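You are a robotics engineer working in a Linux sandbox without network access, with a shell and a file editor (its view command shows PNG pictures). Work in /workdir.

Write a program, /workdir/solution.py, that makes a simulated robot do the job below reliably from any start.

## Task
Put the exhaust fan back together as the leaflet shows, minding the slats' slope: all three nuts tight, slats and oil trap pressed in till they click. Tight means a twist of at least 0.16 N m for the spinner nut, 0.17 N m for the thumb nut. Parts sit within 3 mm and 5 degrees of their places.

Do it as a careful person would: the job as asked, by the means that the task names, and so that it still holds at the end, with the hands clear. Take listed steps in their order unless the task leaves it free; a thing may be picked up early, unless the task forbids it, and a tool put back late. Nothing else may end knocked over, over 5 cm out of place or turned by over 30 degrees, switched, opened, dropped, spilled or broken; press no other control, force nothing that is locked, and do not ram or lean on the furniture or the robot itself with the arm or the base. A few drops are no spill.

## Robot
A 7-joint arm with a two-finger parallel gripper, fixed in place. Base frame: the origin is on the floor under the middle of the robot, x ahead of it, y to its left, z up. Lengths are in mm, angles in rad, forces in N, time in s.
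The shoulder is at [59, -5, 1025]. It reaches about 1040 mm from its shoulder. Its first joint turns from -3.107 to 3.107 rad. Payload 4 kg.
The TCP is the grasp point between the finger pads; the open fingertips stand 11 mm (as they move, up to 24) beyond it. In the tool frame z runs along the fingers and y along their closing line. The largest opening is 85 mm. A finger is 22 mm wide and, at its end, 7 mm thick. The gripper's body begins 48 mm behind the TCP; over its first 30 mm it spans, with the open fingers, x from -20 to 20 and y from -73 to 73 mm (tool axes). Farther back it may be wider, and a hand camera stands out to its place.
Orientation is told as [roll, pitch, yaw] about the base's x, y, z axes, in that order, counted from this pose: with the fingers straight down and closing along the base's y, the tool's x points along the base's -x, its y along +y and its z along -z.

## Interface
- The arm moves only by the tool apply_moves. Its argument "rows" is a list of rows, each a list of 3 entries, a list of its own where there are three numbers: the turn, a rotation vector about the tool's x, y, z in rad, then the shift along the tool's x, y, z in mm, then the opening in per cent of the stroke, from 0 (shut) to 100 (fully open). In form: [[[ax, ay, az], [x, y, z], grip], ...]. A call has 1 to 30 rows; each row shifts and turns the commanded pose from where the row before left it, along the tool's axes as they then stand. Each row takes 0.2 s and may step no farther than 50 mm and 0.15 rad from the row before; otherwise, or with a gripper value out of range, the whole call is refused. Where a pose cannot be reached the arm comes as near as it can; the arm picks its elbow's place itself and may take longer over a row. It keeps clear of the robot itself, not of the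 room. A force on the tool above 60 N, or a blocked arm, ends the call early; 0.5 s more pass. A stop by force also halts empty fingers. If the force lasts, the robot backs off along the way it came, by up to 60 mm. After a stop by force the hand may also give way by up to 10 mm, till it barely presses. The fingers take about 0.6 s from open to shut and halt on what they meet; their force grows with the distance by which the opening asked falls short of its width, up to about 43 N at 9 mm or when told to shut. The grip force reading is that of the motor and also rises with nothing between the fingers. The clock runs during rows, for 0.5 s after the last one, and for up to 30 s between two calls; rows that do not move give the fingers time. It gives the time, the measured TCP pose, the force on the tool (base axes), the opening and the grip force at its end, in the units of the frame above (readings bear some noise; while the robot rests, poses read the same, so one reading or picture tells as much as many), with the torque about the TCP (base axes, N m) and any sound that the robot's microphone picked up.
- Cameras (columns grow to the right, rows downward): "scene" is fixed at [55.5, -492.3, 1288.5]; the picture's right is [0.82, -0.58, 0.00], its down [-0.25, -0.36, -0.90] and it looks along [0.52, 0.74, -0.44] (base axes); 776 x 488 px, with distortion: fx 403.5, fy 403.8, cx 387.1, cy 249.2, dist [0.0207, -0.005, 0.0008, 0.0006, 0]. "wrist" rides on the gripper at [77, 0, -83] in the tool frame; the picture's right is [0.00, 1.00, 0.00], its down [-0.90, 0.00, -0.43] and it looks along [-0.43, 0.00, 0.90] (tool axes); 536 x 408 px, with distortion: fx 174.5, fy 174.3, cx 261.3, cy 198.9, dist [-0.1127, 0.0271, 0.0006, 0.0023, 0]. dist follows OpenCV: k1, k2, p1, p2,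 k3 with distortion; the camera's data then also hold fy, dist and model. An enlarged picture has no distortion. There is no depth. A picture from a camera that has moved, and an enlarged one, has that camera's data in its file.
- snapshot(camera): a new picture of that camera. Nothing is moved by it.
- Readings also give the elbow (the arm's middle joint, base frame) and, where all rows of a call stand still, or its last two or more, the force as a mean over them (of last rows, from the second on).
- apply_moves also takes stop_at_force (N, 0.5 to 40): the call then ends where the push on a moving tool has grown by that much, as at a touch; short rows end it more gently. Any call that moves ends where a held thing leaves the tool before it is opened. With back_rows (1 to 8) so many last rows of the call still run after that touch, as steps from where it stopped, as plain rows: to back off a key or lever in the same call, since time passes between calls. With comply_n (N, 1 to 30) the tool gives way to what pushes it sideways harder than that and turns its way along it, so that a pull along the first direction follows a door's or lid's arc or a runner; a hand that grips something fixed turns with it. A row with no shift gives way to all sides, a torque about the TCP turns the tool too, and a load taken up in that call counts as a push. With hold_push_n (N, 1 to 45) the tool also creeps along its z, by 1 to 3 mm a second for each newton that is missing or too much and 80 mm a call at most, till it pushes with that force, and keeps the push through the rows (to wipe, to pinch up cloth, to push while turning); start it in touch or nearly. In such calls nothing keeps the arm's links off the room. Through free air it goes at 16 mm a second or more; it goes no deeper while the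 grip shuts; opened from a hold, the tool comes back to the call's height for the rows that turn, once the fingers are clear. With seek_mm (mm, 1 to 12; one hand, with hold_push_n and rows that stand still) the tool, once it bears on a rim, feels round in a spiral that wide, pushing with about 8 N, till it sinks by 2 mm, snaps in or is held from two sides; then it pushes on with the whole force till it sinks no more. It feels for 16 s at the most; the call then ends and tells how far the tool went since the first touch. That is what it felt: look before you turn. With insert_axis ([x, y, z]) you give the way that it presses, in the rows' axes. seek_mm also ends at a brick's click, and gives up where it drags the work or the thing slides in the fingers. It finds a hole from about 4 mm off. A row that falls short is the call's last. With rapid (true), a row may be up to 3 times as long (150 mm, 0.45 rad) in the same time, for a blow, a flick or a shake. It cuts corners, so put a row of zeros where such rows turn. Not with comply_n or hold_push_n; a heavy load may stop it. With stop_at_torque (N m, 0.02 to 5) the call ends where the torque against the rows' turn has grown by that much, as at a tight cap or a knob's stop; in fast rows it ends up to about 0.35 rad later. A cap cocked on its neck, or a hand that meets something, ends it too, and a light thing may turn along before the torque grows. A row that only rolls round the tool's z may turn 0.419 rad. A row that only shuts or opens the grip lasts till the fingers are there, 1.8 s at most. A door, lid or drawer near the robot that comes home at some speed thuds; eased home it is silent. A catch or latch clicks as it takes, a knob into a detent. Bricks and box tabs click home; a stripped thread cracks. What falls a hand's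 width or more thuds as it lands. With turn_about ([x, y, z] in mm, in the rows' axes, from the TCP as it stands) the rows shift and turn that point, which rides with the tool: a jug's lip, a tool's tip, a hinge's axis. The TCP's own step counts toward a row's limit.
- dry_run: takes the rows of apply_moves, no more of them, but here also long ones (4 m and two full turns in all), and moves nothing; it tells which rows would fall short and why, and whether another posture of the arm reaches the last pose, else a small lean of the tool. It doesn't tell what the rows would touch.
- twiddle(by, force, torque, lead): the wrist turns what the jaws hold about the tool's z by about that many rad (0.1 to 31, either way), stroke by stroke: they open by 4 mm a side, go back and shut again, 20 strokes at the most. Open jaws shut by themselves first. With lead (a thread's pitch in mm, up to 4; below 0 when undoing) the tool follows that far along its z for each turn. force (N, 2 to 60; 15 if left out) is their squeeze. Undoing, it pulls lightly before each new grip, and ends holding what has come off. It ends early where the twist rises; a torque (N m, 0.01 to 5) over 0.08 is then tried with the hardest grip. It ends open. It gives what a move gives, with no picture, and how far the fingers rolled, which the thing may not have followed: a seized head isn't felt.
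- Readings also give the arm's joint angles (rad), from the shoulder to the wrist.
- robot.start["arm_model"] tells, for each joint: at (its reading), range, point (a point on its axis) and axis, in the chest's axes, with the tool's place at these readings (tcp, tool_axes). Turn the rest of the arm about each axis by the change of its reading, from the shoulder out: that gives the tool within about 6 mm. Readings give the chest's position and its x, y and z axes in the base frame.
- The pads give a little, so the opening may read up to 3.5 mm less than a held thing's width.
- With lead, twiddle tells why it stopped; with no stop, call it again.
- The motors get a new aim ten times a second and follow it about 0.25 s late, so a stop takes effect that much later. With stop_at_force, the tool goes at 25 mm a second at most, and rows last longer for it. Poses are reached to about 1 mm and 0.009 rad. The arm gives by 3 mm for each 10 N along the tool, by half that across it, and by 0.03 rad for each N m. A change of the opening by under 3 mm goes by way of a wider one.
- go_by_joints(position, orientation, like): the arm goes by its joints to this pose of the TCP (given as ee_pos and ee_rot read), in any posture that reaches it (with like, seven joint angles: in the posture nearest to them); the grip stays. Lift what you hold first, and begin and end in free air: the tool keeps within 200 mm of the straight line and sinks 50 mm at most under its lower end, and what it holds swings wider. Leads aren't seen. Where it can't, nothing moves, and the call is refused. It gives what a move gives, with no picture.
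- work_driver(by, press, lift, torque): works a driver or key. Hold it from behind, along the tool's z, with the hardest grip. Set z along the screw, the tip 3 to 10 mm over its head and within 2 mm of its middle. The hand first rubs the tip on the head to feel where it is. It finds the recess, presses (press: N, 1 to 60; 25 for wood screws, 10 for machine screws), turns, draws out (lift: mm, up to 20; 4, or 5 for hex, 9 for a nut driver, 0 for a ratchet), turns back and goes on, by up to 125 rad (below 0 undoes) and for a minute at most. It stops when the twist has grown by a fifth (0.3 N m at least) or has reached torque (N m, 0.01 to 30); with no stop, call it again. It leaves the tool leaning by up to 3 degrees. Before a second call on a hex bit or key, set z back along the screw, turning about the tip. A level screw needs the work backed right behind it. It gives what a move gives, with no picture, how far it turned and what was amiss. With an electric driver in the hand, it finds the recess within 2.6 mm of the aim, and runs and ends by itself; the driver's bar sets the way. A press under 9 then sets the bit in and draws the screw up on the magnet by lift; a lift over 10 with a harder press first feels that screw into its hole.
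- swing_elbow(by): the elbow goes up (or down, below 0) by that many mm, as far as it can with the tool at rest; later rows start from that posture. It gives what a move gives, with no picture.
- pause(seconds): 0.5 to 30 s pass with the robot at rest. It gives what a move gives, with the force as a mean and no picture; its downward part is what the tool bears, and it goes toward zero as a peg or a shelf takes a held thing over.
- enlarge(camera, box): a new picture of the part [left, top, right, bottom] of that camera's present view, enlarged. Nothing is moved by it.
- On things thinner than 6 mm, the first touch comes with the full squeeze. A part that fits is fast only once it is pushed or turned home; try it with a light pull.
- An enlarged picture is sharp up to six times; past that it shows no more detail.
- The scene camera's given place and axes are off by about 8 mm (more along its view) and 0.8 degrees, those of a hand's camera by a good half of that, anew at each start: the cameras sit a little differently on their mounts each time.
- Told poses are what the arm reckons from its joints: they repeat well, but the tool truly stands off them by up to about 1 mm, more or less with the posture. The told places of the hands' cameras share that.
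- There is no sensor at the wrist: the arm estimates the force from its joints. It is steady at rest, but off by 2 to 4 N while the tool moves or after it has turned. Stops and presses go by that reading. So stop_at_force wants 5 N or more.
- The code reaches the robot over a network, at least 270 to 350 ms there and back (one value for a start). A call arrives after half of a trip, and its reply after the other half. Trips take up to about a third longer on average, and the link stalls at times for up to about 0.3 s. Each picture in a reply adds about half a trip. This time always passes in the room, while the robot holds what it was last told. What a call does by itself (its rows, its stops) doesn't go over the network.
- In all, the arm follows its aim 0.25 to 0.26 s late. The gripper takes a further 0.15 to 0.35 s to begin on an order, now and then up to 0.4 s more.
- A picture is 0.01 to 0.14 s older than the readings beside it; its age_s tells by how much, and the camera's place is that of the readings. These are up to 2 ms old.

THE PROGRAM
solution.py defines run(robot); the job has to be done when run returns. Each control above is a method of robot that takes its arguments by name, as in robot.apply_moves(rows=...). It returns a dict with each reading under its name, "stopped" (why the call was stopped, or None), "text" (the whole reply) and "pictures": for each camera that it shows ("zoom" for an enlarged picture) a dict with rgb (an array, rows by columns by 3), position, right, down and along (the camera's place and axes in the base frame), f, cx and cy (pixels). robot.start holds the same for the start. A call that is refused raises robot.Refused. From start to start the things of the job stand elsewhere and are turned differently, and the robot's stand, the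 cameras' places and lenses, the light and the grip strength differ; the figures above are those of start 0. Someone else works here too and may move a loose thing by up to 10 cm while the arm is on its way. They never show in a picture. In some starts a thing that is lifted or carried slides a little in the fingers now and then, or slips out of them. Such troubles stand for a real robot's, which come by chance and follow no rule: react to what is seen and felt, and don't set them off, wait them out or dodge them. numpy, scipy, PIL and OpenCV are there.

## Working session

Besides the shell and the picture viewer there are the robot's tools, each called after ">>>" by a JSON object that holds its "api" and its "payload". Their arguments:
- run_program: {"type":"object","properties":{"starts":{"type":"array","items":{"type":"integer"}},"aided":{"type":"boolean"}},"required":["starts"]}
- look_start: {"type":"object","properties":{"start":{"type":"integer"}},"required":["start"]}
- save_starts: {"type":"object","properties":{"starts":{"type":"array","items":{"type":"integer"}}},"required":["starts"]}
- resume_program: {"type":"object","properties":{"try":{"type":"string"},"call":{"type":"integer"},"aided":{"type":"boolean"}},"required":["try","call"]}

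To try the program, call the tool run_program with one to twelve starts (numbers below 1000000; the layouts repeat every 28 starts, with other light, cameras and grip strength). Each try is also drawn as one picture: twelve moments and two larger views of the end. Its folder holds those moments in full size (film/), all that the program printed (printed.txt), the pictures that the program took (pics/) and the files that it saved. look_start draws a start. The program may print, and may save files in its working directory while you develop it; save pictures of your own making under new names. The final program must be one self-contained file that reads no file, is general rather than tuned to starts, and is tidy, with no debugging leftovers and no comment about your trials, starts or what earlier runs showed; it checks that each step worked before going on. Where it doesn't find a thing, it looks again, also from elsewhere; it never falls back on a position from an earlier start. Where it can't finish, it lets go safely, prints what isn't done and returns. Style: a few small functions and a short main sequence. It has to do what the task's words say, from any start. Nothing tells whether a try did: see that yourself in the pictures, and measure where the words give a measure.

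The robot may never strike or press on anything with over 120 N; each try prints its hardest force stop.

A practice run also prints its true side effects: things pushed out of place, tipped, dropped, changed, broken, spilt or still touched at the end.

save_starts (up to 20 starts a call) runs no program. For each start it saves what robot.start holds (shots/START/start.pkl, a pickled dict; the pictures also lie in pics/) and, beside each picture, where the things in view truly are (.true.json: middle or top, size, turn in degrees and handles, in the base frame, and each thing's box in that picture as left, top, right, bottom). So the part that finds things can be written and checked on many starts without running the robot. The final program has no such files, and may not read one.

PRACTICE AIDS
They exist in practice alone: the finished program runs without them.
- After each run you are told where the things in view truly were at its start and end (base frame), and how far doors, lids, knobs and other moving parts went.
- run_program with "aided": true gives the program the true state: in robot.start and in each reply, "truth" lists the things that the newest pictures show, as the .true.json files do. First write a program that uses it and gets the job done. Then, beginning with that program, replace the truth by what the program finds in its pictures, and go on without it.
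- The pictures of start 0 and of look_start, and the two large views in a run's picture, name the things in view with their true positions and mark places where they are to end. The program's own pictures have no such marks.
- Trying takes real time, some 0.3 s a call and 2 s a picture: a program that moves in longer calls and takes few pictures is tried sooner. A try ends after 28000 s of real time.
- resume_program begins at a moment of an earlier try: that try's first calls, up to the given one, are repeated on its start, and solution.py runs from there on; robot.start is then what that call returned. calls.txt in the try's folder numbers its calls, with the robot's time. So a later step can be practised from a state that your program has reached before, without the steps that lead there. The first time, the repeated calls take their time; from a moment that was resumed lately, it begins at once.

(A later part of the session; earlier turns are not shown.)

```bash
cd /workdir && cat src/c_shapes.py src/d_parts.py src/e_eye.py
```

```text
# ---------------------------------------------------------------- shapes

def line(a, b, gap=3.0):
    """Points along an edge, each with the edge's direction."""
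    a, b = np.array(a, float), np.array(b, float)
    count = max(1, int(norm(b - a) / gap))
    return np.array([[a + (b - a) * (i + 1) / (count + 1), (b - a) / norm(b - a)] for i in range(count)])


def circle(radius, z, x=0.0, y=0.0, count=40):
    return np.array([[[x + radius * np.cos(a), y + radius * np.sin(a), z], [-np.sin(a), np.cos(a), 0]]
                     for a in np.arange(count) * 2 * pi / count])


def rectangle(half_x, half_y, z, x=0.0, y=0.0, gap=3.0):
    corners = [(x + i * half_x, y + j * half_y, z) for i, j in ((-1, -1), (1, -1), (1, 1), (-1, 1))]
    return np.concatenate([line(corners[k - 1], corners[k], gap) for k in range(4)])


class Solid:
    """A convex body, given by its bounding planes and the points along its edges."""

    def __init__(self, planes, edges):
        self.planes, self.edges = np.array(planes, float), np.concatenate(edges)

    def at(self, pose):
        return Solid(self.planes @ inv(pose), [moved(pose, self.edges)])

    def distance(self, points):
        return (points @ self.planes[:, :3].T + self.planes[:, 3]).max(axis=-1)

    def hides(self, points, eye, margin=-0.25):
        """Which of the points lie in the solid or behind it, seen from the eye."""
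        out = points @ self.planes[:, :3].T + self.planes[:, 3] - margin
        rate = (eye - points) @ self.planes[:, :3].T + 1e-9
        enter = np.where(rate < 0, -out / rate, 0).max(axis=1)
        leave = np.where(rate > 0, -out / rate, 1).min(axis=1)
        return np.maximum(enter, 0) < np.minimum(leave, 1)


def moved(pose, edges):
    return np.stack([apply(pose, edges[:, 0]), edges[:, 1] @ pose[:3, :3].T], axis=1)


def block(half_x, half_y, low, high, x=0.0, y=0.0, gap=3.0):
    planes = [[1, 0, 0, -x - half_x], [-1, 0, 0, x - half_x], [0, 1, 0, -y - half_y], [0, -1, 0, y - half_y],
              [0, 0, 1, -high], [0, 0, -1, low]]
    posts = [line((x + i, y + j, low), (x + i, y + j, high), gap)
             for i in (-half_x, half_x) for j in (-half_y, half_y)]
    return Solid(planes, [rectangle(half_x, half_y, z, x, y, gap) for z in (low, high)] + posts)


def drum(radius, low, high, x=0.0, y=0.0):
    sides = [[np.cos(a), np.sin(a), 0, -radius - x * np.cos(a) - y * np.sin(a)] for a in np.arange(24) * pi / 12]
    return Solid(sides + [[0, 0, 1, -high], [0, 0, -1, low]], [circle(radius, z, x, y) for z in (low, high)])


@cache
def gripper(opening):
    """The pads, the fingers' links and the gripper's body, in the tool frame."""
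    tip, inner = fingertip(opening), opening / 2
    solids = [block(20, 45, -78, -48, gap=8), block(14, 70, -90, -48, gap=8), block(30, 40, -95, -78, gap=8),
              block(38, 42, -140, -95, gap=8)]
    for side in (-1, 1):
        solids += [block(11, 3.7, tip - 38, tip, y=side * (inner + 3.7)),
                   block(8, 4, tip - 38, tip - 12, y=side * (inner + 11), gap=6),
                   block(19.5, 10, -48, tip - 38, y=side * (inner + 11), gap=8),
                   block(14, 10, -48, tip - 44, y=side * (inner + 28), gap=8)]
    return solids



class Shape:
    """A part, with its origin under its middle. A camera knows it by its edges, and by the colour at its core
    (least and most hue, saturation and brightness). rolls are the ways in which it may lie. Pictures of it reach
    as far as field; that is made wider where the edges only roughly match the part."""

    def __init__(self, name, solids, edges, core, colour, rolls=(0,), rounded=False, field=None):
        self.name, self.solids, self.core, self.colour, self.rounded = name, solids, core[:, 0], colour, rounded
        self.edges = np.random.default_rng(0).permutation(np.concatenate(edges))
        self.hull = np.concatenate([solid.edges[:, 0] for solid in solids])
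        self.middle = np.array([0, 0, self.hull[:, 2].max() / 2])
        self.radius = norm(self.hull - self.middle, axis=1).max()
        self.field = field or 0.9 * self.radius + 20
        self.stances = [raised(turn(x=roll), -apply(turn(x=roll), self.hull)[:, 2].min()) for roll in rolls]

    def hides(self, pose, points, eye, margin=-0.25):
        points, eye = apply(inv(pose), points), apply(inv(pose), eye)
        return np.any([solid.hides(points, eye, margin) for solid in self.solids], axis=0)

    def seen_from(self, pose, eye, count=None):
        """The edges that the part doesn't hide itself, and the flanks of a round one."""
        edges = self.edges[:count]
        if self.rounded:
            x, y, _ = apply(inv(pose), eye)
            radius, _, height = self.solids[0].edges[:, 0].max(axis=0)
            flanks = np.concatenate([line((0, side, 0), (0, side, height), radius / 7) for side in (-radius, radius)])
            edges = np.concatenate([edges, moved(turn(z=np.arctan2(y, x)), flanks)])
        edges = moved(pose, edges)
        return edges[~self.hides(pose, edges[:, 0], eye)]


def edges_of(*solids):
    return [solid.edges for solid in solids]


def ring(name, radius, height, hole, colour, rolls):
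    body = drum(radius, 0, height)
    return Shape(name, [body], [body.edges, circle(hole, height, count=20)],
                 circle((radius + hole) / 2, height - 1, count=6), colour, rolls, rounded=True)


FLANGE, STUD_TIP, POCKET_Y = 84.0, 111.0, -119.4
STUDS = [(-91, 94), (91, 94)]
SLOTS = [64, 32, 0, -32, -64]
SLAT_SOLIDS = [block(5.8, 9.4, 10.3, 35, gap=2), block(80, 12.9, -1.1, 1.1, gap=8).at(shift(z=18.2) @ turn(x=0.75)),
               *[block(*size, x=x, gap=2.5) for x in (-85, 85) for size in ((4.8, 9.4, 8, 26.6), (4.1, 7.3, 0, 8))]]
WALLS = [block(*size, 0, FLANGE, y=78 + size[1], gap=8).at(turn(z=yaw + k * pi / 2))
         for k in range(4) for yaw, size in ((0, (105, 13.5)), (pi / 4, (32, 19)))]
TRAP_SOLIDS = [block(24.8, 10.7, 0, 35), block(27.7, 13.3, 35, 43.5)]

HOUSING = Shape("housing", [*WALLS, block(31, 14.5, 50, FLANGE, y=POCKET_Y),
                            *[drum(3, FLANGE, STUD_TIP, *stud) for stud in STUDS]],
                [circle(77.8, FLANGE, count=90), rectangle(104.7, 104.7, FLANGE, gap=8),
                 rectangle(25.3, 11.3, FLANGE, y=POCKET_Y)],
                circle(92, FLANGE, count=12), [(-60, 0, 90), (300, 0.2, 300)])
POCKET = Shape("pocket", HOUSING.solids[8:9],
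               [rectangle(*size, FLANGE, y=POCKET_Y, gap=2) for size in ((25.3, 11.3), (30.8, 14.4))],
               circle(13, FLANGE, y=POCKET_Y), HOUSING.colour)
SPACER = ring("spacer", 10.8, 9.8, 4.3, [(33, 0.08, 60), (75, 1, 300)], (0, pi / 2))
ROTOR = Shape("rotor", [drum(18, 0, 26), drum(73, 4, 22)], [circle(17.8, 25.7), circle(4.1, 26, count=24)],
              circle(11, 25, count=8), [(200, 0.35, 50), (228, 1, 300)], rounded=True)
WASHER = ring("washer", 12.8, 4, 4.3, [(-15, 0.3, 50), (13, 1, 300)], (0, 0.45, 0.85))
SPINNER = Shape("spinner nut", [drum(16.3, 0, 10.6), drum(11, 10.6, 18), drum(5, 18, 21)],
                [circle(16.3, 0), circle(16.3, 10.6)], circle(8, 15, count=6),
                [(150, 0, 110), (300, 0.17, 300)], (0, pi / 2), rounded=True, field=90)
FRAME = Shape("frame", [block(*bar, 0, 15.6, x, y, gap=6) for bar, x, y in
                        (((13.5, 105), -91.5, 0), ((13.5, 105), 91.5, 0), ((78, 11), 0, -94), ((78, 11), 0, 94))],
              [rectangle(104.9, 104.9, 15.6, gap=12), rectangle(77.9, 82.8, 15.6, gap=12),
               *[circle(3.3, 15.6, *stud, count=24) for stud in STUDS],
               *[rectangle(4.2, 8.3, 15.6, x, y, gap=4) for x in (-85, 85) for y in SLOTS]],
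              rectangle(97, 94, 15, gap=60), [(-60, 0, 35), (26, 0.5, 190)])
THUMB_NUT = Shape("thumb nut", [drum(11.7, 0, 13.6)],
                  [circle(12.7, 0), circle(11.7, 13.6), circle(3.3, 13.6, count=20)], circle(7.7, 12.6, count=6),
                  [(150, 0, 0), (300, 0.35, 140)], (0, pi / 2), rounded=True, field=90)
NUTS = (SPINNER, THUMB_NUT)
SLAT = Shape("slat", SLAT_SOLIDS, edges_of(*SLAT_SOLIDS), line((-100, 0, 18), (100, 0, 18), gap=22),
             [(-60, 0, 50), (300, 0.1, 300)], (0, pi / 2, -pi / 2))
TRAP = Shape("oil trap", TRAP_SOLIDS, edges_of(*TRAP_SOLIDS), rectangle(18, 4, 30, gap=12),
             [(20, 0.6, 40), (35, 1, 300)], (0, 1.5, -1.5, pi))

# ---------------------------------------------------------------- seeing

def camera_pose(picture):
    pose = shift(*picture["position"])
    axes = np.stack([picture["right"], picture["down"], picture["along"]], axis=1)
    pose[:3, :3] = Rotation.from_matrix(axes).as_matrix()
    return pose


def sample(image, pixels, border=cv2.BORDER_CONSTANT):
    return cv2.remap(image, pixels.astype(np.float32), None, cv2.INTER_LINEAR, None, border)


class Eye:
    """The hand camera. Its mount is the told one until it has been calibrated."""

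    def __init__(self, arm):
        self.arm, self.lens = arm, arm.robot.start["pictures"]["wrist"]
        self.told = self.mount = inv(arm.pose) @ camera_pose(self.lens)
        self.white = np.array([1.0, 1.0, 0.92])

    def vantages(self, point, height, slants, yaw=0.0):
        """Tool poses from which the camera, that high over the point, sees it at these slants (ahead, left).
        They are all leaned alike, and drawn together, as far as the arm needs it."""
        options = [(lean, share) for lean in np.arange(-0.6, 0.9, 0.05) for share in (1, 0.75, 0.5)]
        for lean, share in sorted(options, key=lambda option: abs(option[0]) - 1.2 * option[1]):
            frame = turn(z=bearing(point)) @ turn(y=-lean) @ turn(z=yaw)
            tools = []
            for ahead, left in share * np.array(slants):
                sight = apply(frame, [np.tan(ahead), np.tan(left), -1])
                camera = point + sight * height / sight[2]
                turns = [frame @ turn(y=-ahead - pitch) @ DOWN for pitch in (0.1, -0.05, 0.25)]
                poses = [shift(*camera - apply(axes, place(self.mount))) @ axes for axes in turns]
                tools += [pose for pose in poses if reachable(pose)][:1]
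            if len(tools) == len(slants):
                return tools
        return []

    def look(self, point, half, screens=()):
        """An enlarged picture that reaches that far round the point. Screens are (shape, pose) that hide things."""
        lens = self.lens
        rows, columns = lens["rgb"].shape[:2]
        spot = apply(inv(self.arm.pose @ self.mount), point)
        spot[2] = max(spot[2], 50)
        matrix = np.array([[lens["f"], 0, lens["cx"]], [0, lens.get("fy", lens["f"]), lens["cy"]], [0, 0, 1]])
        span = np.array([0, half * norm(spot) / spot[2], 0])
        top, bottom = cv2.projectPoints(np.array([spot - span, spot + span]), np.zeros(3), np.zeros(3), matrix,
                                        np.array(lens.get("dist", np.zeros(5)), float))[0][:, 0]
        size = np.array([columns, rows]) * np.clip(abs(bottom[1] - top[1]) / rows, 1 / 6, 1)
        corner = np.clip((top + bottom - size) / 2, 0, [columns, rows] - size)
        reply = self.arm.robot.enlarge(camera="wrist", box=[int(v) for v in (*corner, *corner + size)])
        return View(self, reply["pictures"]["zoom"], self.arm.pose, self.arm.opening, screens)


class View:
    """A picture, with the pose of the tool that it was taken from."""

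    def __init__(self, eye, picture, tool, opening, screens=()):
        self.eye, self.tool = eye, tool
        self.focal, self.centre = picture["f"], np.array([picture["cx"], picture["cy"]])
        self.image = cv2.GaussianBlur(picture["rgb"].astype(np.float32), (0, 0), 0.8)
        self.size = np.array(self.image.shape[1::-1])
        self.screens = gripper(round(opening)) + [solid.at(inv(self.tool) @ pose)
                                                  for shape, pose in screens for solid in shape.solids]
        dy, dx = np.gradient(self.image, axis=(0, 1))
        tensor = np.stack([dx * dx - dy * dy, 2 * dx * dy, dx * dx + dy * dy], axis=2).sum(axis=3)
        tensor = cv2.GaussianBlur(tensor, (0, 0), 1.0)
        self.grain = tensor[..., :2] / (tensor[..., 2:] + 20)

    @property
    def camera(self):
        return self.tool @ self.eye.mount

    def pixels(self, points):
        points = apply(inv(self.camera), points)
        return points[..., :2] / np.maximum(points[..., 2:], 1) * self.focal + self.centre

    def rays(self, pixels):
        flat = (pixels - self.centre) / self.focal
        return np.concatenate([flat, np.ones_like(flat[..., :1])], axis=-1) @ self.camera[:3, :3].T

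    def shows(self, points):
        """Which points are in the picture and not behind the fingers or another screen."""
        pixels, points = self.pixels(points), apply(inv(self.tool), points)
        behind = [solid.hides(points, place(self.eye.mount), margin=0.7) for solid in self.screens]
        return np.all((pixels > 3) & (pixels < self.size - 4), axis=1) & ~np.any(behind, axis=0)

    def visible(self, shape, pose):
        edges = shape.seen_from(pose, place(self.camera))
        return edges[self.shows(edges[:, 0])]

    def colours(self, pixels):
        return sample(self.image, pixels, cv2.BORDER_REPLICATE)

    def coloured(self, shape):
        """Where the picture has the part's colour."""
        hsv = cv2.cvtColor((self.image / self.eye.white).astype(np.float32), cv2.COLOR_RGB2HSV)
        hsv[..., 0] = (hsv[..., 0] + 60) % 360 - 60
        return cv2.inRange(hsv, *np.array(shape.colour, float)) // 255

    def likeness(self, edges, offsets=np.zeros((1, 3))):
        """For each offset, how well the directions of the picture's edges match these edges, from -1 to 1."""
        if len(edges) < 8:
            return np.zeros(len(offsets))
        points = edges[:, 0] + offsets.mean(axis=0)
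        u, v = (self.pixels(points + 0.1 * edges[:, 1]) - self.pixels(points)).T
        length = np.hypot(u, v)[:, None] + 1e-6
        wanted, weights = np.c_[v * v - u * u, -2 * u * v] / length ** 2, length / length.sum()
        wanted = weights * (wanted - 0.8 * (weights * wanted).sum(axis=0))
        return np.tensordot(sample(self.grain, self.pixels(edges[:, 0] + offsets[:, None])), wanted)

    def nearest_edges(self, edges, reach):
        """For each edge point, the normal of the plane through the camera and the picture's edge near it,
        and that edge's contrast."""
        pixels = self.pixels(edges[:, 0])
        along = self.pixels(edges[:, 0] + 0.1 * edges[:, 1]) - pixels + 1e-9
        along /= norm(along, axis=1, keepdims=True)
        across = along[:, ::-1] * [-1, 1]
        reach = max(2.0, reach * self.focal / norm(edges[:, 0] - place(self.camera), axis=1).mean())
        offsets = np.arange(-int(reach) - 2, int(reach) + 3)
        probes = pixels[:, None] + offsets[:, None] * across[:, None]
        profile = np.mean([self.colours(probes + k * along[:, None]) for k in (-3, -1.5, 0, 1.5, 3)], axis=0)
        slope = norm(profile[:, 2:] - profile[:, :-2], axis=2)
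        left, mid, right = slope[:, :-2], slope[:, 1:-1], slope[:, 2:]
        peaks = np.where((mid >= left) & (mid >= right), mid, 0)
        best = np.arange(len(edges)), (np.sqrt(peaks) * np.exp(-0.5 * (offsets[2:-2] / reach) ** 2)).argmax(axis=1)
        fine = (right[best] - left[best]) / np.maximum(4 * mid[best] - 2 * left[best] - 2 * right[best], 1e-3)
        found = pixels + (offsets[2:-2][best[1]] + np.clip(fine, -0.5, 0.5))[:, None] * across
        normals = np.cross(self.rays(found), self.rays(found + along))
        return normals / norm(normals, axis=1, keepdims=True), peaks[best]


def nudged(pose, change):
    """The pose shifted, and turned about its own origin, along the base's axes."""
    return shift(*place(pose) + change[:3]) @ turn(*change[3:]) @ shift(*-place(pose)) @ pose


def difference(pose, other):
    return np.r_[place(pose) - place(other), rotvec(pose @ inv(other))]


def edge_equations(shape, pose, view, reach):
    """Linear equations, in pixels, for the change of the part's pose and of the camera's mount."""
    edges = view.visible(shape, pose)
    if len(edges) == 0:
        return np.zeros((0, 14))
    normals, contrast = view.nearest_edges(edges, reach)
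    sight = edges[:, 0] - place(view.camera)
    normals *= view.focal / norm(sight, axis=1, keepdims=True)
    axes = view.camera[:3, :3]
    return np.c_[normals, np.cross(edges[:, 0] - place(pose), normals), -normals @ axes,
                 -np.cross(sight, normals) @ axes, -(normals * sight).sum(axis=1), np.clip((contrast - 2) / 6, 0, 1)]


def refine(shape, guess, views, spread, reaches=(2, 1, 0.5, 0.5), mount_spread=(0,) * 6):
    """Draws the shape's edges onto those of the pictures; gives how well they agree (up to 1), and its pose."""
    pose, spread = guess, np.r_[spread, mount_spread] + 1e-7
    for reach in reaches:
        table = np.concatenate([edge_equations(shape, pose, view, reach) for view in views])
        slopes, misses, trust = table[:, :12] * spread, table[:, 12], table[:, 13]
        prior = np.r_[difference(guess, pose), np.zeros(6)] / spread
        change = np.zeros(12)
        for scale in 0.4 + reach * np.array([4, 2, 1, 0.7, 0.7]):
            weights = trust / (1 + ((misses - slopes @ change) / scale) ** 2) ** 2
            change = np.linalg.solve(slopes.T * weights @ slopes + np.eye(12), slopes.T * weights @ misses + prior)
        change *= spread
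        pose = nudged(pose, change[:6])
        views[0].eye.mount = views[0].eye.mount @ shift(*change[6:9]) @ turn(*change[9:])
    likeness = np.mean([view.likeness(view.visible(shape, pose)) for view in views])
    return (likeness + np.sum(trust * (abs(misses) < 1.2)) / max(len(trust), 20)) / 2, pose



def sightings(shape, view, table):
    """Rough poses on the table at which the picture may show the part, each with a score."""
    mask, eye = view.coloured(shape), place(view.camera)
    pitch = 3 if mask.sum() > 12000 else 2
    rays = view.rays(pitch * np.argwhere(mask[::pitch, ::pitch])[:, ::-1])
    found = []
    for stance in shape.stances:
        count = 1 if shape.rounded and stance[2, 2] > 0.99 else int(np.clip(1.4 * shape.radius, 16, 120))
        level = eye + rays * (table + 2 + apply(stance, shape.core[0])[2] - eye[2]) / rays[:, 2:]
        for pose in (turn(z=2 * pi * k / count) @ stance for k in range(count)):
            core = apply(pose, shape.core)
            spots = level - core[0]
            for point in core[:0:-1]:
                spots = spots[sample(mask, view.pixels(spots + point)[None])[0] > 0] if len(spots) else spots
            if len(spots):
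                edges = shape.seen_from(pose, eye - spots.mean(axis=0), count=200)
                spots = spots[np.argsort(-view.likeness(edges[:30], spots))[:150]]
                scored = zip(view.likeness(edges, spots), spots)
                found += distinct(shape, [(score, shift(*spot) @ pose) for score, spot in scored if score > 0.25])
    return found


def distinct(shape, scored, count=8, distance=20, angle=pi):
    """The best of the scored poses, leaving out those that are near a better one."""
    poses = np.array([pose for _, pose in scored]).reshape(-1, 4, 4)
    scores, middles = np.array([score for score, _ in scored]), poses @ np.r_[shape.middle, 1]
    kept, left = [], np.argsort(-scores)
    while len(left) and len(kept) < count:
        kept.append(scored[left[0]])
        left = left[(norm(middles[left] - middles[left[0]], axis=1) > distance)
                    | (norm((poses[left] - poses[left[0]])[:, :3, :3], axis=(1, 2)) > 1.4 * angle)]
    return kept


def identify(shape, views, table):
    """The parts of this shape that the views show, the surest first, each with its score."""
    def fit(guess, tilt=0.15):
        return refine(shape, guess, views, [4, 4, 4, tilt, tilt, 0.1], reaches=(4, 3, 2, 1, 0.5))

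    rough = [pair for view in views for pair in sightings(shape, view, table)]
    fitted = [fit(guess) for _, guess in distinct(shape, rough, count=20, distance=8, angle=0.35)]
    found = []
    for score, pose in distinct(shape, fitted, count=5, distance=18):
        if shape is TRAP:
            pose = max(pose, pose @ turn(z=pi), key=lambda either: hollowness(either, views))
        elif not shape.rounded:
            score, pose = best([fit(pose), fit(pose @ turn(z=pi))])
        lean, yaw = lean_and_yaw(pose)
        if norm(lean) < (0.45 if shape in NUTS else 2 / shape.radius):
            pose = fit(shift(*place(pose)) @ turn(z=yaw), tilt=0)[1]
        found.append((score, pose))
    return [(score, pose) for score, pose in found if score > (0.5 if pose[2, 2] > 0.9 else 0.6)]


def best(scored):
    return max(scored, key=lambda pair: pair[0])


def hollowness(pose, views):
    """Above 0 if the oil trap's +y face shows inner walls, below 0 if it is smooth, 0 if it isn't seen."""
    spreads = []
    for view in views:
        for z in range(3, 30, 2):
            row = apply(pose, line((-23, 10.8, z), (23, 10.8, z), gap=1)[:, 0])
            if not TRAP.hides(pose, row + 4 * pose[:3, 2], place(view.camera)).any() and view.shows(row).all():
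                red = np.log(view.colours(view.pixels(row)[None])[0, :, 0] + 5)
                spreads.append(abs(red[3:] - red[:-3]).max())
    return np.mean(spreads) - 0.2 if len(spreads) > 3 else 0.0
```

```bash
cd /workdir && cat dev/trace.py dev/off.py dev/mk.py dev/ed.py dev/ov.py dev/tr.sh dev/t_plan.py; ls runs | tail -15; ls runs/019_start5
```

```text
# ---- dev tracing
import pickle, time, traceback
np.set_printoptions(precision=2, suppress=True, linewidth=200)
_STD = {'text','t','ee_pos','ee_rot','wrist_force','torque','opening','finger_force','joint angles','elbow','chest position','chest axes','truth','pictures','mean force'}
class _T: tries=[]; troubles=0; t0=time.time(); depth=0; stack=[]; rec=None; out=None; fits=None; bench=None
def _say(*a):
    print(f'{_T.rec.n:4d} {_T.rec.t:6.1f}', '  '*len(_T.stack)+' '.join(str(x) for x in a), file=_T.out, flush=True)
class _Rec:
    def __init__(s, robot):
        s.r = robot; s.start = robot.start; s.Refused = robot.Refused; s.f = open('log.pkl', 'wb'); s.n = 0; s.t=0; s.truth=[]
        pickle.dump(('start', {}, robot.start), s.f)
    def __getattr__(s, name):
        def call(**kw):
            r = getattr(s.r, name)(**kw); s.n += 1; s.t=r.get('t',s.t)
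            pickle.dump((name, kw, r), s.f); s.f.flush()
            if name=='enlarge': s.truth=r.get('truth',[])
            else:
                ex=[l[:150] for l in r['text'].split('\n') if l.split(':')[0] not in _STD and not l.startswith('joints allow')]
                _say('.',name[:5],len(kw.get('rows',[])),{k[-6:]:np.round(v,2).tolist() for k,v in kw.items() if k not in('rows','insert_axis')} or '',r.get('ee_pos'),'F',r.get('mean force') or r.get('wrist_force'),'Tz',r.get('torque',[0,0,0])[2],'op',r.get('opening'),ex or '')
            return r
        return call
def _fmt(x):
    if isinstance(x,Grip): return f'Grip(w{x.width:.0f} lean{np.arccos(-x.tool[2,2].clip(-1,1)):.2f})'
    if isinstance(x,Step): return x.shape.name
    if isinstance(x,Shape): return x.name
    if isinstance(x,np.ndarray) and x.shape==(4,4):
        l,y=lean_and_yaw(x if x[2,2]>-0.3 else x@DOWN); return f'<{x[0,3]:.2f} {x[1,3]:.2f} {x[2,3]:.2f} y{np.degrees(y):.1f} l{np.degrees(norm(l)):.1f}>'
    if isinstance(x,(list,tuple)): return '['+' '.join(_fmt(v) for v in x[:7])+']'
    if isinstance(x,View): return f'v{x.n}'
    if isinstance(x,Bench): return ''
    if isinstance(x,(float,np.floating)): return f'{x:.2f}'
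    return str(x)
def _wrap(name, args=True):
    f=globals()[name]
    def g(*a,**k):
        if a and isinstance(a[0],Bench): _T.bench=a[0]
        if args: _say('>',name,*[_fmt(x) for x in a if not isinstance(x,list)])
        if name=='install': _save()
        if name=='free_hand': _T.troubles+=1
        if name in('fetch','height_over','survey') and (_T.troubles>=_TROUBLES or _T.rec.t-_T.rec.start['t']>_SIM): raise Lost('dev limit')
        _T.stack.append(name); c=time.process_time()
        try: r=f(*a,**k)
        except Trouble as e:
            _T.stack.pop()
            if not getattr(e,'said',0): _say('!!',name,e); e.said=1
            raise
        _T.stack.pop(); c=time.process_time()-c
        if _T.tries:
            t=max(_T.tries,key=lambda t:t[0]); _say('~',t[1],t[2],f'{t[0]:.2f}',t[3][:3],np.degrees(t[3][3:]),len(_T.tries)); _T.tries.clear()
        if r is not None or c>3: _say('<',name,_fmt(r),f'cpu{c:.0f}' if c>3 else '')
        if name in('height_over','identify','line_up'):
            sh=a[0] if name=='identify' else a[1].shape
            _say('  truth',[(t['centre'],t['yaw'],t['tilt']) for t in _T.rec.truth if sh.name in t['name'] or name!='identify' and 'housing' in t['name']])
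        if name=='survey':
            for sh,v in a[0].loose.items(): _say('  loose',sh.name,_fmt(v))
        return r
    globals()[name]=g
def _save():
    b=_T.bench; idx=lambda sh,seat:[(i,j) for i,st in enumerate(STEPS) for j,x in enumerate(st.seats) if x is seat][0]
    pickle.dump(dict(fan=b.fan,loose={k.name:v for k,v in b.loose.items()},fitted=[idx(*p) for p in b.fitted],clearings=b.clearings,surveys=b.surveys,
        eye={k:v for k,v in vars(b.eye).items() if k!='arm'},width=b.arm.width),open(f'state{_T.rec.n}.pkl','wb'))
_vi=View.__init__
def _vinit(s,*a,**k): _vi(s,*a,**k); s.n=_T.rec.n
View.__init__=_vinit
_refine=refine
def refine(shape,guess,views,*a,**k):
    r=_refine(shape,guess,views,*a,**k)
    pickle.dump((_T.rec.n,tuple(_T.stack),shape.name,guess,r,[(v.n,v.tool) for v in views],views[0].eye.mount),_T.fits); _T.fits.flush()
    if _T.stack[-1] in('height_over','find_fan'): _T.tries.append((r[0],shape.name,_fmt(views),difference(r[1],_T.first if _T.tries else guess))); _T.first=_T.first if len(_T.tries)>1 else guess
    elif _T.stack[-1] not in('identify','find_housing') or len(a)>2:
        d=difference(r[1],guess); _say('~',shape.name,_fmt(views),f'{r[0]:.2f}',d[:3],np.degrees(d[3:]))
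    return r
for _n in 'find_housing survey inspect locate track pick release put_down fetch line_up insert screw press height_over find_fan install free_hand mind_slip start_thread lift_off'.split():
    if _n in globals(): _wrap(_n)
for _n in 'identify fitting_grip turning_grip tighten'.split():
    if _n in globals(): _wrap(_n,False)
_run=run
def run(robot):
    _T.out=open('trace.txt','w'); _T.fits=open('fits.pkl','wb'); _T.rec=_Rec(robot); t0=time.time()
    if _STATES and robot.start['t']>0:
        import base64
        st=min((pickle.loads(base64.b64decode(x)) for x in _STATES),key=lambda x:norm(np.array(x['pos'])-robot.start['ee_pos']))
        _T.rec.start=dict(robot.start,pictures={'wrist':st['eye']['lens']})
        def resume(b):
            vars(b.eye).update(st['eye']); b.fan=st['fan']; b.clearings=st['clearings']; b.surveys=st['surveys']; b.arm.width=st['width']
            b.loose={s.shape:st['loose'][s.shape.name] for s in STEPS if s.shape.name in st['loose']}; b.fitted=[(STEPS[i].shape,STEPS[i].seats[j]) for i,j in st['fitted']]
            b.eye.lens['rgb']=np.zeros((408,536,3))
        globals()['find_housing']=resume
    if _LIMIT:
        inst=install; n=[0]
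        def limited(b,step):
            n[0]+=1
            if n[0]>_LIMIT: raise Trouble('dev limit')
            inst(b,step)
        globals()['install']=limited
    try: _run(_T.rec)
    except Exception: print(traceback.format_exc()[-700:])
    print(f'sim {_T.rec.t:.0f} real {time.time()-t0:.0f} cpu {time.process_time():.0f} calls {_T.rec.n}')
import os
os.environ['OMP_NUM_THREADS']=os.environ['OPENBLAS_NUM_THREADS']='1'
import glob,pickle,sys,os,time
for f in sorted(glob.glob('/workdir/src/[a-z]_*.py')): exec(compile(open(f).read(),f,'exec'))
from scipy.optimize import least_squares
np.set_printoptions(precision=2,suppress=True,linewidth=200)
class E0: pass
WH={}
KIND={'shaft spacer':SPACER,'fibre washer':WASHER,'fan rotor':ROTOR,'spinner nut':SPINNER,'thumb nut':THUMB_NUT,'louvre slat':SLAT,'oil trap':TRAP,'louvre frame':FRAME}
def kept(path):
    pic,told,mount,op=pickle.load(open(path+'.pkl','rb')); e=E0(); e.told=told; e.mount=mount
    c=os.path.dirname(path)+'/cal.pkl'
    e.white=np.array([1,1,.92])
    if os.path.exists(c):
        H,_,e.mount=pickle.load(open(c,'rb'))
        if c not in WH:
            p2=pickle.load(open(os.path.dirname(path)+'/cal2.pkl','rb'))[0]; v=View(e,p2,camera_pose(p2)@inv(told),op); W=np.median(v.colours(v.pixels(apply(H,HOUSING.core))[None])[0],0); WH[c]=W/W[1]
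        e.white=WH[c]
    return View(e,pic,camera_pose(pic)@inv(told),op)
def draw(view,items,label='',gain=1.0):
    im=np.ascontiguousarray(np.clip(view.image[:,:,::-1]*gain,0,255).astype(np.uint8))
    for k,(shape,pose) in enumerate(items):
        E=shape.seen_from(pose,place(view.camera)); E=E[view.shows(E[:,0])]
        for u in view.pixels(E[:,0]): cv2.circle(im,tuple((u*16).astype(int)),10,[(0,255,0),(0,0,255),(255,255,0),(255,0,255)][k%4],-1,cv2.LINE_AA,4)
    im=cv2.copyMakeBorder(im,0,max(0,410-im.shape[0]),0,max(0,538-im.shape[1]),0)[:410,:538].copy()
    cv2.putText(im,label,(3,16),0,0.55,(0,255,255),1,cv2.LINE_AA)
    return im
def sheet(ims,out='/workdir/view/a.png',cols=3,scale=1.0):
    ims=list(ims)
    while len(ims)%cols: ims.append(0*ims[0])
    m=np.vstack([np.hstack(ims[i:i+cols]) for i in range(0,len(ims),cols)])
    cv2.imwrite(out,cv2.resize(m,None,fx=scale,fy=scale,interpolation=cv2.INTER_AREA))
def log(run):
    out=[]
    with open(f'/workdir/runs/{run}/log.pkl','rb') as f:
        while True:
            try: out.append(pickle.load(f))
            except Exception: return out
exec(open('/workdir/dev/lay.py').read())
S15=(0,3,5,6,10,12,19,22,23,24,25,27)
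def tpose(t): return shift(*t['centre'][:2],t['foot_top_z'][0])@turn(z=np.radians(t['yaw']))
def closeups(s,name=None,run='015'):
    D=f'/workdir/runs/{run}_start{s}/'
    for i,t in enumerate(pickle.load(open(D+'things.pkl','rb'))):
        fs=sorted(glob.glob(D+f'p{i}_?.pkl'))
        if fs and (name is None or name in t['name']): yield t,[kept(f[:-4]) for f in fs]
def survey15(s,run='015'): return [kept(f[:-4]) for f in sorted(glob.glob(f'/workdir/runs/{run}_start{s}/sv?.pkl'))]
def crop(v,sh,P,label,size=190):
    im=draw(v,[]); c=v.pixels(apply(P,sh.middle)); r=max(30,sh.radius*1.3*v.focal/norm(place(P)-place(v.camera))); k=size/2/r
    M=np.array([[k,0,size/2-k*c[0]],[0,k,size/2-k*c[1]]]); im=cv2.warpAffine(im,M,(size,size))
    for u in v.pixels(sh.seen_from(P,place(v.camera))[:,0]): cv2.circle(im,tuple(((M@[*u,1])*16).astype(int)),8,(0,255,0),-1,cv2.LINE_AA,4)
    cv2.putText(im,label,(3,14),0,0.45,(0,255,255),1,cv2.LINE_AA); return im
SH={s.name:s for s in (HOUSING,POCKET,SPACER,ROTOR,WASHER,SPINNER,FRAME,THUMB_NUT,SLAT,TRAP)}
def rpose(r):
    roll,pitch,yaw=r['ee_rot']; return shift(*r['ee_pos'])@turn(z=yaw)@turn(y=pitch)@turn(x=roll)@turn(y=pi)
def fits(run):
    out=[]
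    with open(f'/workdir/runs/{run}/fits.pkl','rb') as f:
        while True:
            try: out.append(pickle.load(f))
            except Exception: return out
class Run:
    def __init__(s,run):
        s.name=run; s.L=log(run); s.F=fits(run); s.eye=E0()
        f=sorted(glob.glob(f'/workdir/runs/{run}/state*.pkl'),key=lambda f:int(f.split('state')[-1][:-4]))
        s.states={int(x.split('state')[-1][:-4]):pickle.load(open(x,'rb')) for x in f}
        if f: vars(s.eye).update(next(iter(s.states.values()))['eye'])
        else: s.eye.told=s.eye.mount=inv(rpose(s.L[0][2]))@camera_pose(s.L[0][2]['pictures']['wrist']); s.eye.white=np.array([1,1,.92])
    def reply(s,n): return next(s.L[k][2] for k in range(n,-1,-1) if 'ee_pos' in s.L[k][2])
    def view(s,n,screens=(),k=1):
        p=s.L[n][2]['pictures']['zoom']
        if k!=1: p=dict(p,rgb=cv2.resize(p['rgb'],None,fx=k,fy=k,interpolation=cv2.INTER_AREA),f=p['f']*k,cx=(p['cx']+.5)*k-.5,cy=(p['cy']+.5)*k-.5)
        return View(s.eye,p,rpose(s.reply(n)),s.reply(n)['opening'],screens)
    def truth(s,n,name=''): return [t for t in s.L[n][2].get('truth',[]) if name in t['name']]
    def state(s,n): return s.states[max(k for k in s.states if k<=n)]
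    def overlay(s,n,which=None,gain=1.0):
        v=s.view(n); c=[f for f in s.F if any(k==n for k,_ in f[5])]
        if not c or which=='none': return draw(v,[],f'{s.name} {n}',gain)
        f=max(c,key=lambda f:f[4][0]) if which is None else c[which]; v.tool=dict(f[5])[n]
        return draw(v,[(SH[f[2]],f[4][1])],f'{s.name} {n} {f[1][-1]} {f[4][0]:.2f}',gain)
"mk.py [limit=N] [run:call ...]  -> solution.py with tracing;  mk.py final -> plain"
import sys,glob,pickle,base64,re
src=''.join(open(f).read() for f in sorted(glob.glob('/workdir/src/[a-z]_*.py')))
src=re.sub(r'\n{4,}','\n\n\n',src)
if sys.argv[1:]!=['final']:
    states=[];o=dict(limit=0,troubles=4,sim=2000)
    for a in sys.argv[1:]:
        if '=' in a: o[a.split('=')[0]]=int(a.split('=')[1]); continue
        run,call=a.split(':'); st=pickle.load(open(f'/workdir/runs/{run}/state{call}.pkl','rb')); st['eye']['lens']={k:v for k,v in st['eye']['lens'].items() if k!='rgb'}
        f=open(f'/workdir/runs/{run}/log.pkl','rb')
        for i in range(int(call)+1):
            r=pickle.load(f)[2]
            if 'ee_pos' in r: st['pos']=r['ee_pos']; last=i
        print(run,'resume at call',last)
        states.append(base64.b64encode(pickle.dumps(st)).decode())
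    src+=open('/workdir/dev/trace.py').read()+f'_STATES={states!r}\n_LIMIT,_TROUBLES,_SIM={tuple(o.values())}\n'
open('/workdir/solution.py','w').write(src); compile(src,'s','exec')
import re,glob
def _file(test):
    hits=[f for f in glob.glob('/workdir/src/*.py') if test(open(f).read())]; assert len(hits)==1,hits; return hits[0]
def sub(old,new):
    try: path=_file(lambda s:old in s)
    except AssertionError: raise SystemExit('NOT FOUND: '+old[:80])
    s=open(path).read(); assert s.count(old)==1,(old[:60],s.count(old)); open(path,'w').write(s.replace(old,new))
def fn(name,new):
    pat=r'^( *)def %s\('%name; path=_file(lambda s:re.search(pat,s,re.M)); s=open(path).read(); m=re.search(pat,s,re.M)
    rest=s[m.start():].split('\n'); k=1
    while k<len(rest) and (rest[k].strip()=='' or rest[k].startswith(m.group(1)+' ')): k+=1
    while rest[k-1].strip()=='': k-=1
    open(path,'w').write(s[:m.start()]+new.strip('\n')+'\n'+'\n'.join(rest[k:]))
"ov.py run n[:k] n ... [run n ...] [c=cols] [s=scale] [g=gain]"
exec(open('/workdir/dev/off.py').read())
ims=[];o=dict(c=3,s=1,g=1)
for a in sys.argv[1:]:
    if '=' in a: o[a[0]]=float(a[2:])
for a in sys.argv[1:]:
    if '=' in a: continue
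    if 'start' in a: R=Run(a); continue
    n,_,k=a.partition(':'); ims.append(R.overlay(int(n),None if k=='' else 'none' if k=='n' else int(k),o['g']))
sheet(ims,cols=min(len(ims),int(o['c'])),scale=o['s'])
#!/bin/sh
# tr.sh run from to [width]
awk -v a=$2 -v b=$3 '$1>=a && $1<=b' /workdir/runs/$1/trace.txt | grep -v "pause\|> locate\|< locate\|< inspect\|> fetch\|< fetch\|> track\|> mind_slip\|> line_up" | sed -E 's/^ *([0-9]+) +([0-9]+)\.[0-9] +/\1 /; s/\. apply/./; s/  +/ /g; s/; the commanded pose.*//; s/the force on the tool changed by as much as was asked/FORCE/; s/the torque grew by the amount asked( for)?/TORQUE/; s/[,'"'"']//g; s/stopped in row/stop/' | cut -c1-${4:-150}
exec(open('/workdir/dev/off.py').read())
import json
def fake(s):
    L=layout(s); b=Bench.__new__(Bench); b.loose={s.shape:[] for s in STEPS}; b.fitted=[]; b.clearings=[]; b.held=None
    h=[t for t in L if t['name']=='fan housing'][0]
    b.fan=shift(*h['centre'][:2],740)@turn(z=np.radians(h['yaw']))@shift(y=14.5)
    for t in L:
        if t['name'] in KIND:
            P=tpose(t); P[2,3]=max(P[2,3],740)
            b.loose.setdefault(KIND[t['name']],[]).append((0.8,P))
    return b
for s in map(int,sys.argv[1:]):
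    b=fake(s); out=[]
    for step in STEPS:
        while b.free_seats(step):
            t0=time.process_time()
            if not b.loose.get(step.shape): out.append(step.shape.name[:4]+' unseen'); b.fitted.append((step.shape,b.free_seats(step)[0])); continue
            P=b.loose[step.shape].pop()[1]
            c=fitting_grip(b,step,b.free_seats(step),P)
            if step.shape in (ROTOR,FRAME): b.clearings.append((P,100 if step.shape is FRAME else 45))
            if c is None:
                try: turning_grip(b,step,b.free_seats(step),P,[]); r='TURN'
                except Trouble: r='FAIL'
                out.append(f'{step.shape.name[:4]} {r} n{len(free_grips(step.shape,P,[],b.obstacles(),740))} {time.process_time()-t0:.0f}s'); b.fitted.append((step.shape,b.free_seats(step)[0]))
            else:
                g,seat=c; dt=time.process_time()-t0
                out.append(f'{step.shape.name[:4]} {np.arccos(-g.tool[2,2]):.1f}'+(f'/{g.width:.0f}' if not step.shape.rounded else '')+(f' {dt:.0f}s' if dt>3 else '')); b.fitted.append((step.shape,seat))
    print(s,' | '.join(out),flush=True)
018_start4
018_start8
018_start9
019_start10
019_start12
019_start14
019_start16
019_start17
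019_start19
019_start20
019_start21
019_start22
019_start5
019_start6
019_start7
calls.txt
film
film.png
fits.pkl
log.pkl
pics
printed.txt
solution.py
state118.pkl
state14.pkl
state187.pkl
state230.pkl
state317.pkl
state399.pkl
state429.pkl
state457.pkl
state487.pkl
state515.pkl
state61.pkl
state90.pkl
trace.txt
```

```bash
cd /workdir && for s in 5 7 10 12 14 16 21 22; do echo "== $s"; grep -n '!!' runs/019_start$s/trace.txt | cut -c1-140 | head -8; done; cat dev/lay.py
```

```text
== 5
375: 236  538.3     !! pick the thumb nut is no longer where it was
820: 519 1199.5     !! turning_grip the slat can't be gripped where it lies
834: 525 1213.3     !! turning_grip the slat can't be gripped where it lies
848: 531 1226.3     !! turning_grip the slat can't be gripped where it lies
862: 537 1238.5     !! turning_grip the slat can't be gripped where it lies
876: 543 1252.0     !! turning_grip the slat can't be gripped where it lies
== 7
98:  68  154.8     !! pick the rotor is no longer where it was
293: 188  457.9   !! tighten the nut is not between the fingers
== 10
827: 522 1223.3     !! turning_grip the oil trap can't be gripped where it lies
841: 528 1235.7     !! turning_grip the oil trap can't be gripped where it lies
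855: 534 1250.1     !! turning_grip the oil trap can't be gripped where it lies
869: 540 1264.3     !! turning_grip the oil trap can't be gripped where it lies
883: 546 1278.6     !! turning_grip the oil trap can't be gripped where it lies
897: 552 1292.4     !! turning_grip the oil trap can't be gripped where it lies
902: 554 1299.6 !! install the oil trap could not be fitted
== 12
147:  95  201.7     !! turning_grip the washer can't be gripped where it lies
161: 101  212.7     !! turning_grip the washer can't be gripped where it lies
175: 107  223.8     !! turning_grip the washer can't be gripped where it lies
189: 113  234.6     !! turning_grip the washer can't be gripped where it lies
203: 119  245.3     !! turning_grip the washer can't be gripped where it lies
217: 125  256.2     !! turning_grip the washer can't be gripped where it lies
222: 127  260.9 !! install the washer could not be fitted
== 14
207: 128  256.4     !! pick the fingers don't get down round the spinner nut
234: 142  287.4     !! pick the fingers don't get down round the spinner nut
255: 152  308.3     !! pick the fingers don't get down round the spinner nut
276: 162  329.1     !! pick the fingers don't get down round the spinner nut
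367: 204  436.4   !! insert the spinner nut doesn't go in
914: 630 1550.2     !! turning_grip the slat can't be gripped where it lies
== 16
164: 106  222.4     !! line_up the arm was held up: stopped in row 10: the held thing left the tool; the commanded pose is now the measured 
338: 227  524.5   !! tighten the nut is not between the fingers
== 21
469: 312  742.1     !! pick the fingers don't get down round the thumb nut
490: 322  769.8     !! pick the fingers don't get down round the thumb nut
511: 332  797.3     !! pick the fingers don't get down round the thumb nut
532: 342  825.0     !! pick the fingers don't get down round the thumb nut
553: 352  853.1     !! pick the fingers don't get down round the thumb nut
574: 362  880.5     !! pick the fingers don't get down round the thumb nut
579: 364  885.0 !! install the thumb nut could not be fitted
== 22
782: 500 1132.5     !! pick the arm was held up: it falls short or presses on something
802: 509 1152.7     !! pick the arm was held up: it falls short or presses on something
import json, numpy as np
def layout(s):
    seen={}
    for cam in ('scene','wrist'):
        for t in json.load(open(f'/workdir/shots/{s%28}/pics/000_{cam}.true.json'))['things']:
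            seen[(t['name'],tuple(t['centre']))]=t
    return list(seen.values())
```

```bash
cd /workdir && sh dev/tr.sh 019_start7 128 190 170
```

```text
128 . 9 [612.2 92.6 939.1] F [-0.15 0.73 -2.78] Tz -0.01 op 37.7 
129 ~ washer [v127 v129] 0.82 [-0.43 0.12 -0.97] [-0.01 -0.06 -0. ] 6
129 < height_over -0.97 
129 truth [([630.0 207.0 795.0] -88.0 0) ([644.0 208.0 812.0] 163.0 0)]
129 > install spinner nut
129 > inspect spinner nut <745.55 -147.34 742.55 y0.0 l0.0>
130 . 13 [655.5 -233.0 929.8] F [0.55 0.59 -2.43] Tz -0.03 op 37.7 
132 . 9 [697.3 -41.2 929.0] F [0.99 0.71 -1.95] Tz -0.06 op 37.7 
133 < identify [[0.66 <747.50 -148.23 739.80 y2.6 l0.0>]] 
133 truth [([745.0 -147.0 754.0] 90.0 0)]
133 < fitting_grip [Grip(w31 lean0.00) <0.00 0.00 73.70 y0.0 l0.0>] 
133 > pick spinner nut <747.50 -148.23 740.50 y2.6 l0.0> Grip(w31 lean0.00)
134 . 12 [747.3 -148.1 806.2] F [0.35 0.95 -2.72] Tz 0.09 op 43.5 
135 ~ spinner nut [v135] 0.48 [ 0.25 -0.51 -0.17] [-0. 0. -0.01]
135 ~ spinner nut [v131 v133 v135] 0.57 [ 0.02 -0.23 -0.82] [0. 0. 0.]
136 . 9 {_force: 20} [747.2 -148.2 778.7] F [0.88 0.44 -0.33] Tz -0.18 op 43.5 
137 . 8 {_force: 15} [747.1 -147.8 766.6] F [-1.44 -0.28 0.57] Tz 0.15 op 43.5 
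138 . 3 [747.7 -148.1 767.9] F [-0.49 -0.11 3.14] Tz 0.13 op 29.6 
139 ~ spinner nut [v139] 0.13 [-0.32 -0.56 -0. ] [-0. 0.01 -0. ]
140 . 6 [747.5 -147.9 797.9] F [-1.18 -0.17 0.84] Tz 0.13 op 29.6 
140 > insert spinner nut <0.00 0.00 73.70 y0.0 l0.0>
141 . 23 [645.2 207.3 867.6] F [0.54 -0.71 -0.08] Tz -0.05 op 29.6 
142 ~ spinner nut [v142] 0.32 [1.05 0.25 0. ] [ 0. -0.01 0. ]
142 ~ spinner nut [v142] 0.36 [ 0.56 0.15 -0.12] [0. 0. 0.]
142 ~ spinner nut [v142] 0.36 [ 0.18 0.17 -2.5 ] [-0. -0. 0.]
142 ~ spinner nut [v142] 0.27 [-2.6 -0.01 -0.71] [ 0. 0. -0.]
142 ~ spinner nut [v142] 0.36 [ 0.56 0.15 -0.12] [0. 0. 0.]
142 ~ spinner nut [v142] 0.36 [ 0.56 0.15 -0.12] [0. 0. 0.]
143 ~ housing [v143] 0.97 [ 0.27 0.04 -0. ] [-0. -0. 0.02]
144 . 6 [644.5 207.5 855.6] F [1.11 -0.59 0.57] Tz 0.1 op 29.6 
145 . 3 [644.0 207.6 855.6] F [-0.48 -1.2 1.54] Tz 0.03 op 29.6 
145 < line_up <644.19 207.61 842.41 y16.5 l0.2> 
145 truth [([630.0 207.0 795.0] -88.0 0) ([643.0 207.0 854.0] 130.0 0)]
146 . 10 {_force: 10} [644.4 208.1 847.6] F [0.94 -0.9 0.52] Tz 0.08 op 29.6 
146 > start_thread 
147 . 18 [643.5 208.6 845.9] F [-5.0 4.5 -1.8] Tz -0.56 op 32.0 
148 . 30 [644.1 203.3 845.1] F [-4.1 -3.9 -2.3] Tz 0.01 op 30.3 
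149 . 4 [643.4 204.6 844.9] F [-6.3 -2.9 -0.8] Tz 0.21 op 30.3 
149 > release 0
150 . 3 [643.4 204.6 844.8] F [0.92 0.11 -1.19] Tz 0.0 op 42.5 
151 . 3 [643.4 204.6 844.9] F [1.02 0.66 -1.25] Tz 0.02 op 42.5 
152 . 16 [644.2 210.6 840.9] F [1.2 4.77 -0.4] Tz 0.01 op 43.5 
153 . 3 [644.1 210.4 840.8] F [-0.69 7.09 -0.41] Tz -0.04 op 43.9 
154 . 3 [644.3 210.3 840.8] F [-0.86 9.47 0.26] Tz 0.07 op 44.5 
155 . 10 [648.3 203.4 840.5] F [3.7 10.7 -1.1] Tz -0.14 op 43.9 
156 . 3 [648.4 205.8 841.8] F [3.89 13.09 1.41] Tz -0.03 op 30.9 
157 . 19 [643.3 194.6 839.8] F [2.0 -0.6 0.8] Tz 0.03 op 27.2 [stop 6: the held thing left the tool
158 . 3 [641.5 196.7 839.9] F [0.36 -0.05 -0.92] Tz 0.1 op 43.2 
159 . 7 [647.0 210.1 842.6] F [8.6 4.5 2.6] Tz -0.21 op 43.5 
160 . 3 [647.6 213.3 844.7] F [8.04 9.0 2.41] Tz 0.0 op 28.9 
161 . 19 [643.9 206.1 840.9] F [-3.6 -2.1 1.7] Tz 0.19 op 27.5 
162 . 3 [643.8 205.7 841.0] F [-1.82 2.76 -0.63] Tz 0.16 op 42.8 
163 . 18 [643.0 209.6 840.6] F [-0.1 5.7 0.9] Tz 0.07 op 42.8 
164 . 3 [643.0 209.7 840.7] F [-0.74 5.44 0.67] Tz 0.08 op 27.5 
165 . 19 [643.2 209.6 839.9] F [-0.8 3.5 -1.3] Tz -0.06 op 27.5 
166 . 3 [643.2 209.5 839.9] F [-0.28 3.59 -1.58] Tz -0.04 op 42.8 
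167 . 18 [643.7 209.3 840.5] F [0.4 4.8 1.1] Tz 0.12 op 42.8 
168 . 3 [643.7 209.3 840.6] F [0.76 4.76 1.69] Tz 0.12 op 27.5 
169 . 19 [643.3 209.6 839.8] F [0.2 3.6 0.4] Tz 0.08 op 27.5 
170 . 3 [643.3 209.6 840.0] F [0.56 3.41 -0.16] Tz 0.07 op 42.8 
171 . 18 [643.0 209.4 841.1] F [0.8 5.0 0.1] Tz 0.02 op 42.8 
172 . 3 [643.0 209.4 841.2] F [0.19 5.45 0.45] Tz 0.06 op 27.5 
173 . 19 [643.2 209.9 840.0] F [-0.1 2.1 0.8] Tz 0.08 op 27.5 
174 . 3 [643.2 209.9 839.9] F [-0.48 2.19 -0.1] Tz 0.04 op 42.8 
175 . 18 [643.3 209.6 840.0] F [0.3 4.4 0.4] Tz 0.02 op 42.8 
176 . 3 [643.3 209.6 840.1] F [0.18 3.76 0.53] Tz 0.0 op 27.5 
177 . 19 [642.8 210.3 840.1] F [-0.2 3.0 1.0] Tz 0.16 op 27.5 
178 . 3 [642.8 210.2 840.3] F [-0.65 3.11 1.12] Tz 0.1 op 42.8 
179 . 18 [643.6 209.9 840.8] F [1.1 5.4 2.7] Tz 0.03 op 42.8 
180 . 3 [643.6 209.9 840.9] F [1.16 5.55 2.98] Tz 0.09 op 27.5 
181 . 19 [642.9 210.0 840.1] F [0.5 2.7 -0.6] Tz 0.08 op 27.5 
182 . 3 [642.9 210.0 840.2] F [0.08 2.42 -0.53] Tz 0.12 op 42.8 
183 . 18 [642.8 210.0 840.6] F [0.4 4.8 1.6] Tz 0.12 op 42.8 
184 . 3 [643.0 209.2 840.5] F [0.15 5.35 1.15] Tz 0.22 op 27.5 
185 . 19 [643.1 209.4 839.8] F [0.6 2.5 0.3] Tz -0.01 op 27.5 
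186 . 3 [643.1 209.4 839.8] F [0.71 2.32 0.19] Tz 0.07 op 42.8 
187 . 12 [643.7 209.1 840.5] F [1.1 0.1 -0.7] Tz 0.06 op 42.5 
188 . 3 [643.3 209.7 840.1] F [0.35 0.04 -0.88] Tz 0.03 op 0.0 
188 !! tighten the nut is not between the fingers
188 > free_hand 
188 > release 
189 . 3 [643.3 209.7 840.2] F [0.25 0.41 -1.25] Tz 0.08 op 8.2 
190 . 6 [641.4 211.4 879.9] F [1.8 0.58 -0.91] Tz 0.08 op 8.2 
190 > height_over spinner nut <0.00 0.00 73.70 y0.0 l0.0>
190 > find_fan spinner nut
```

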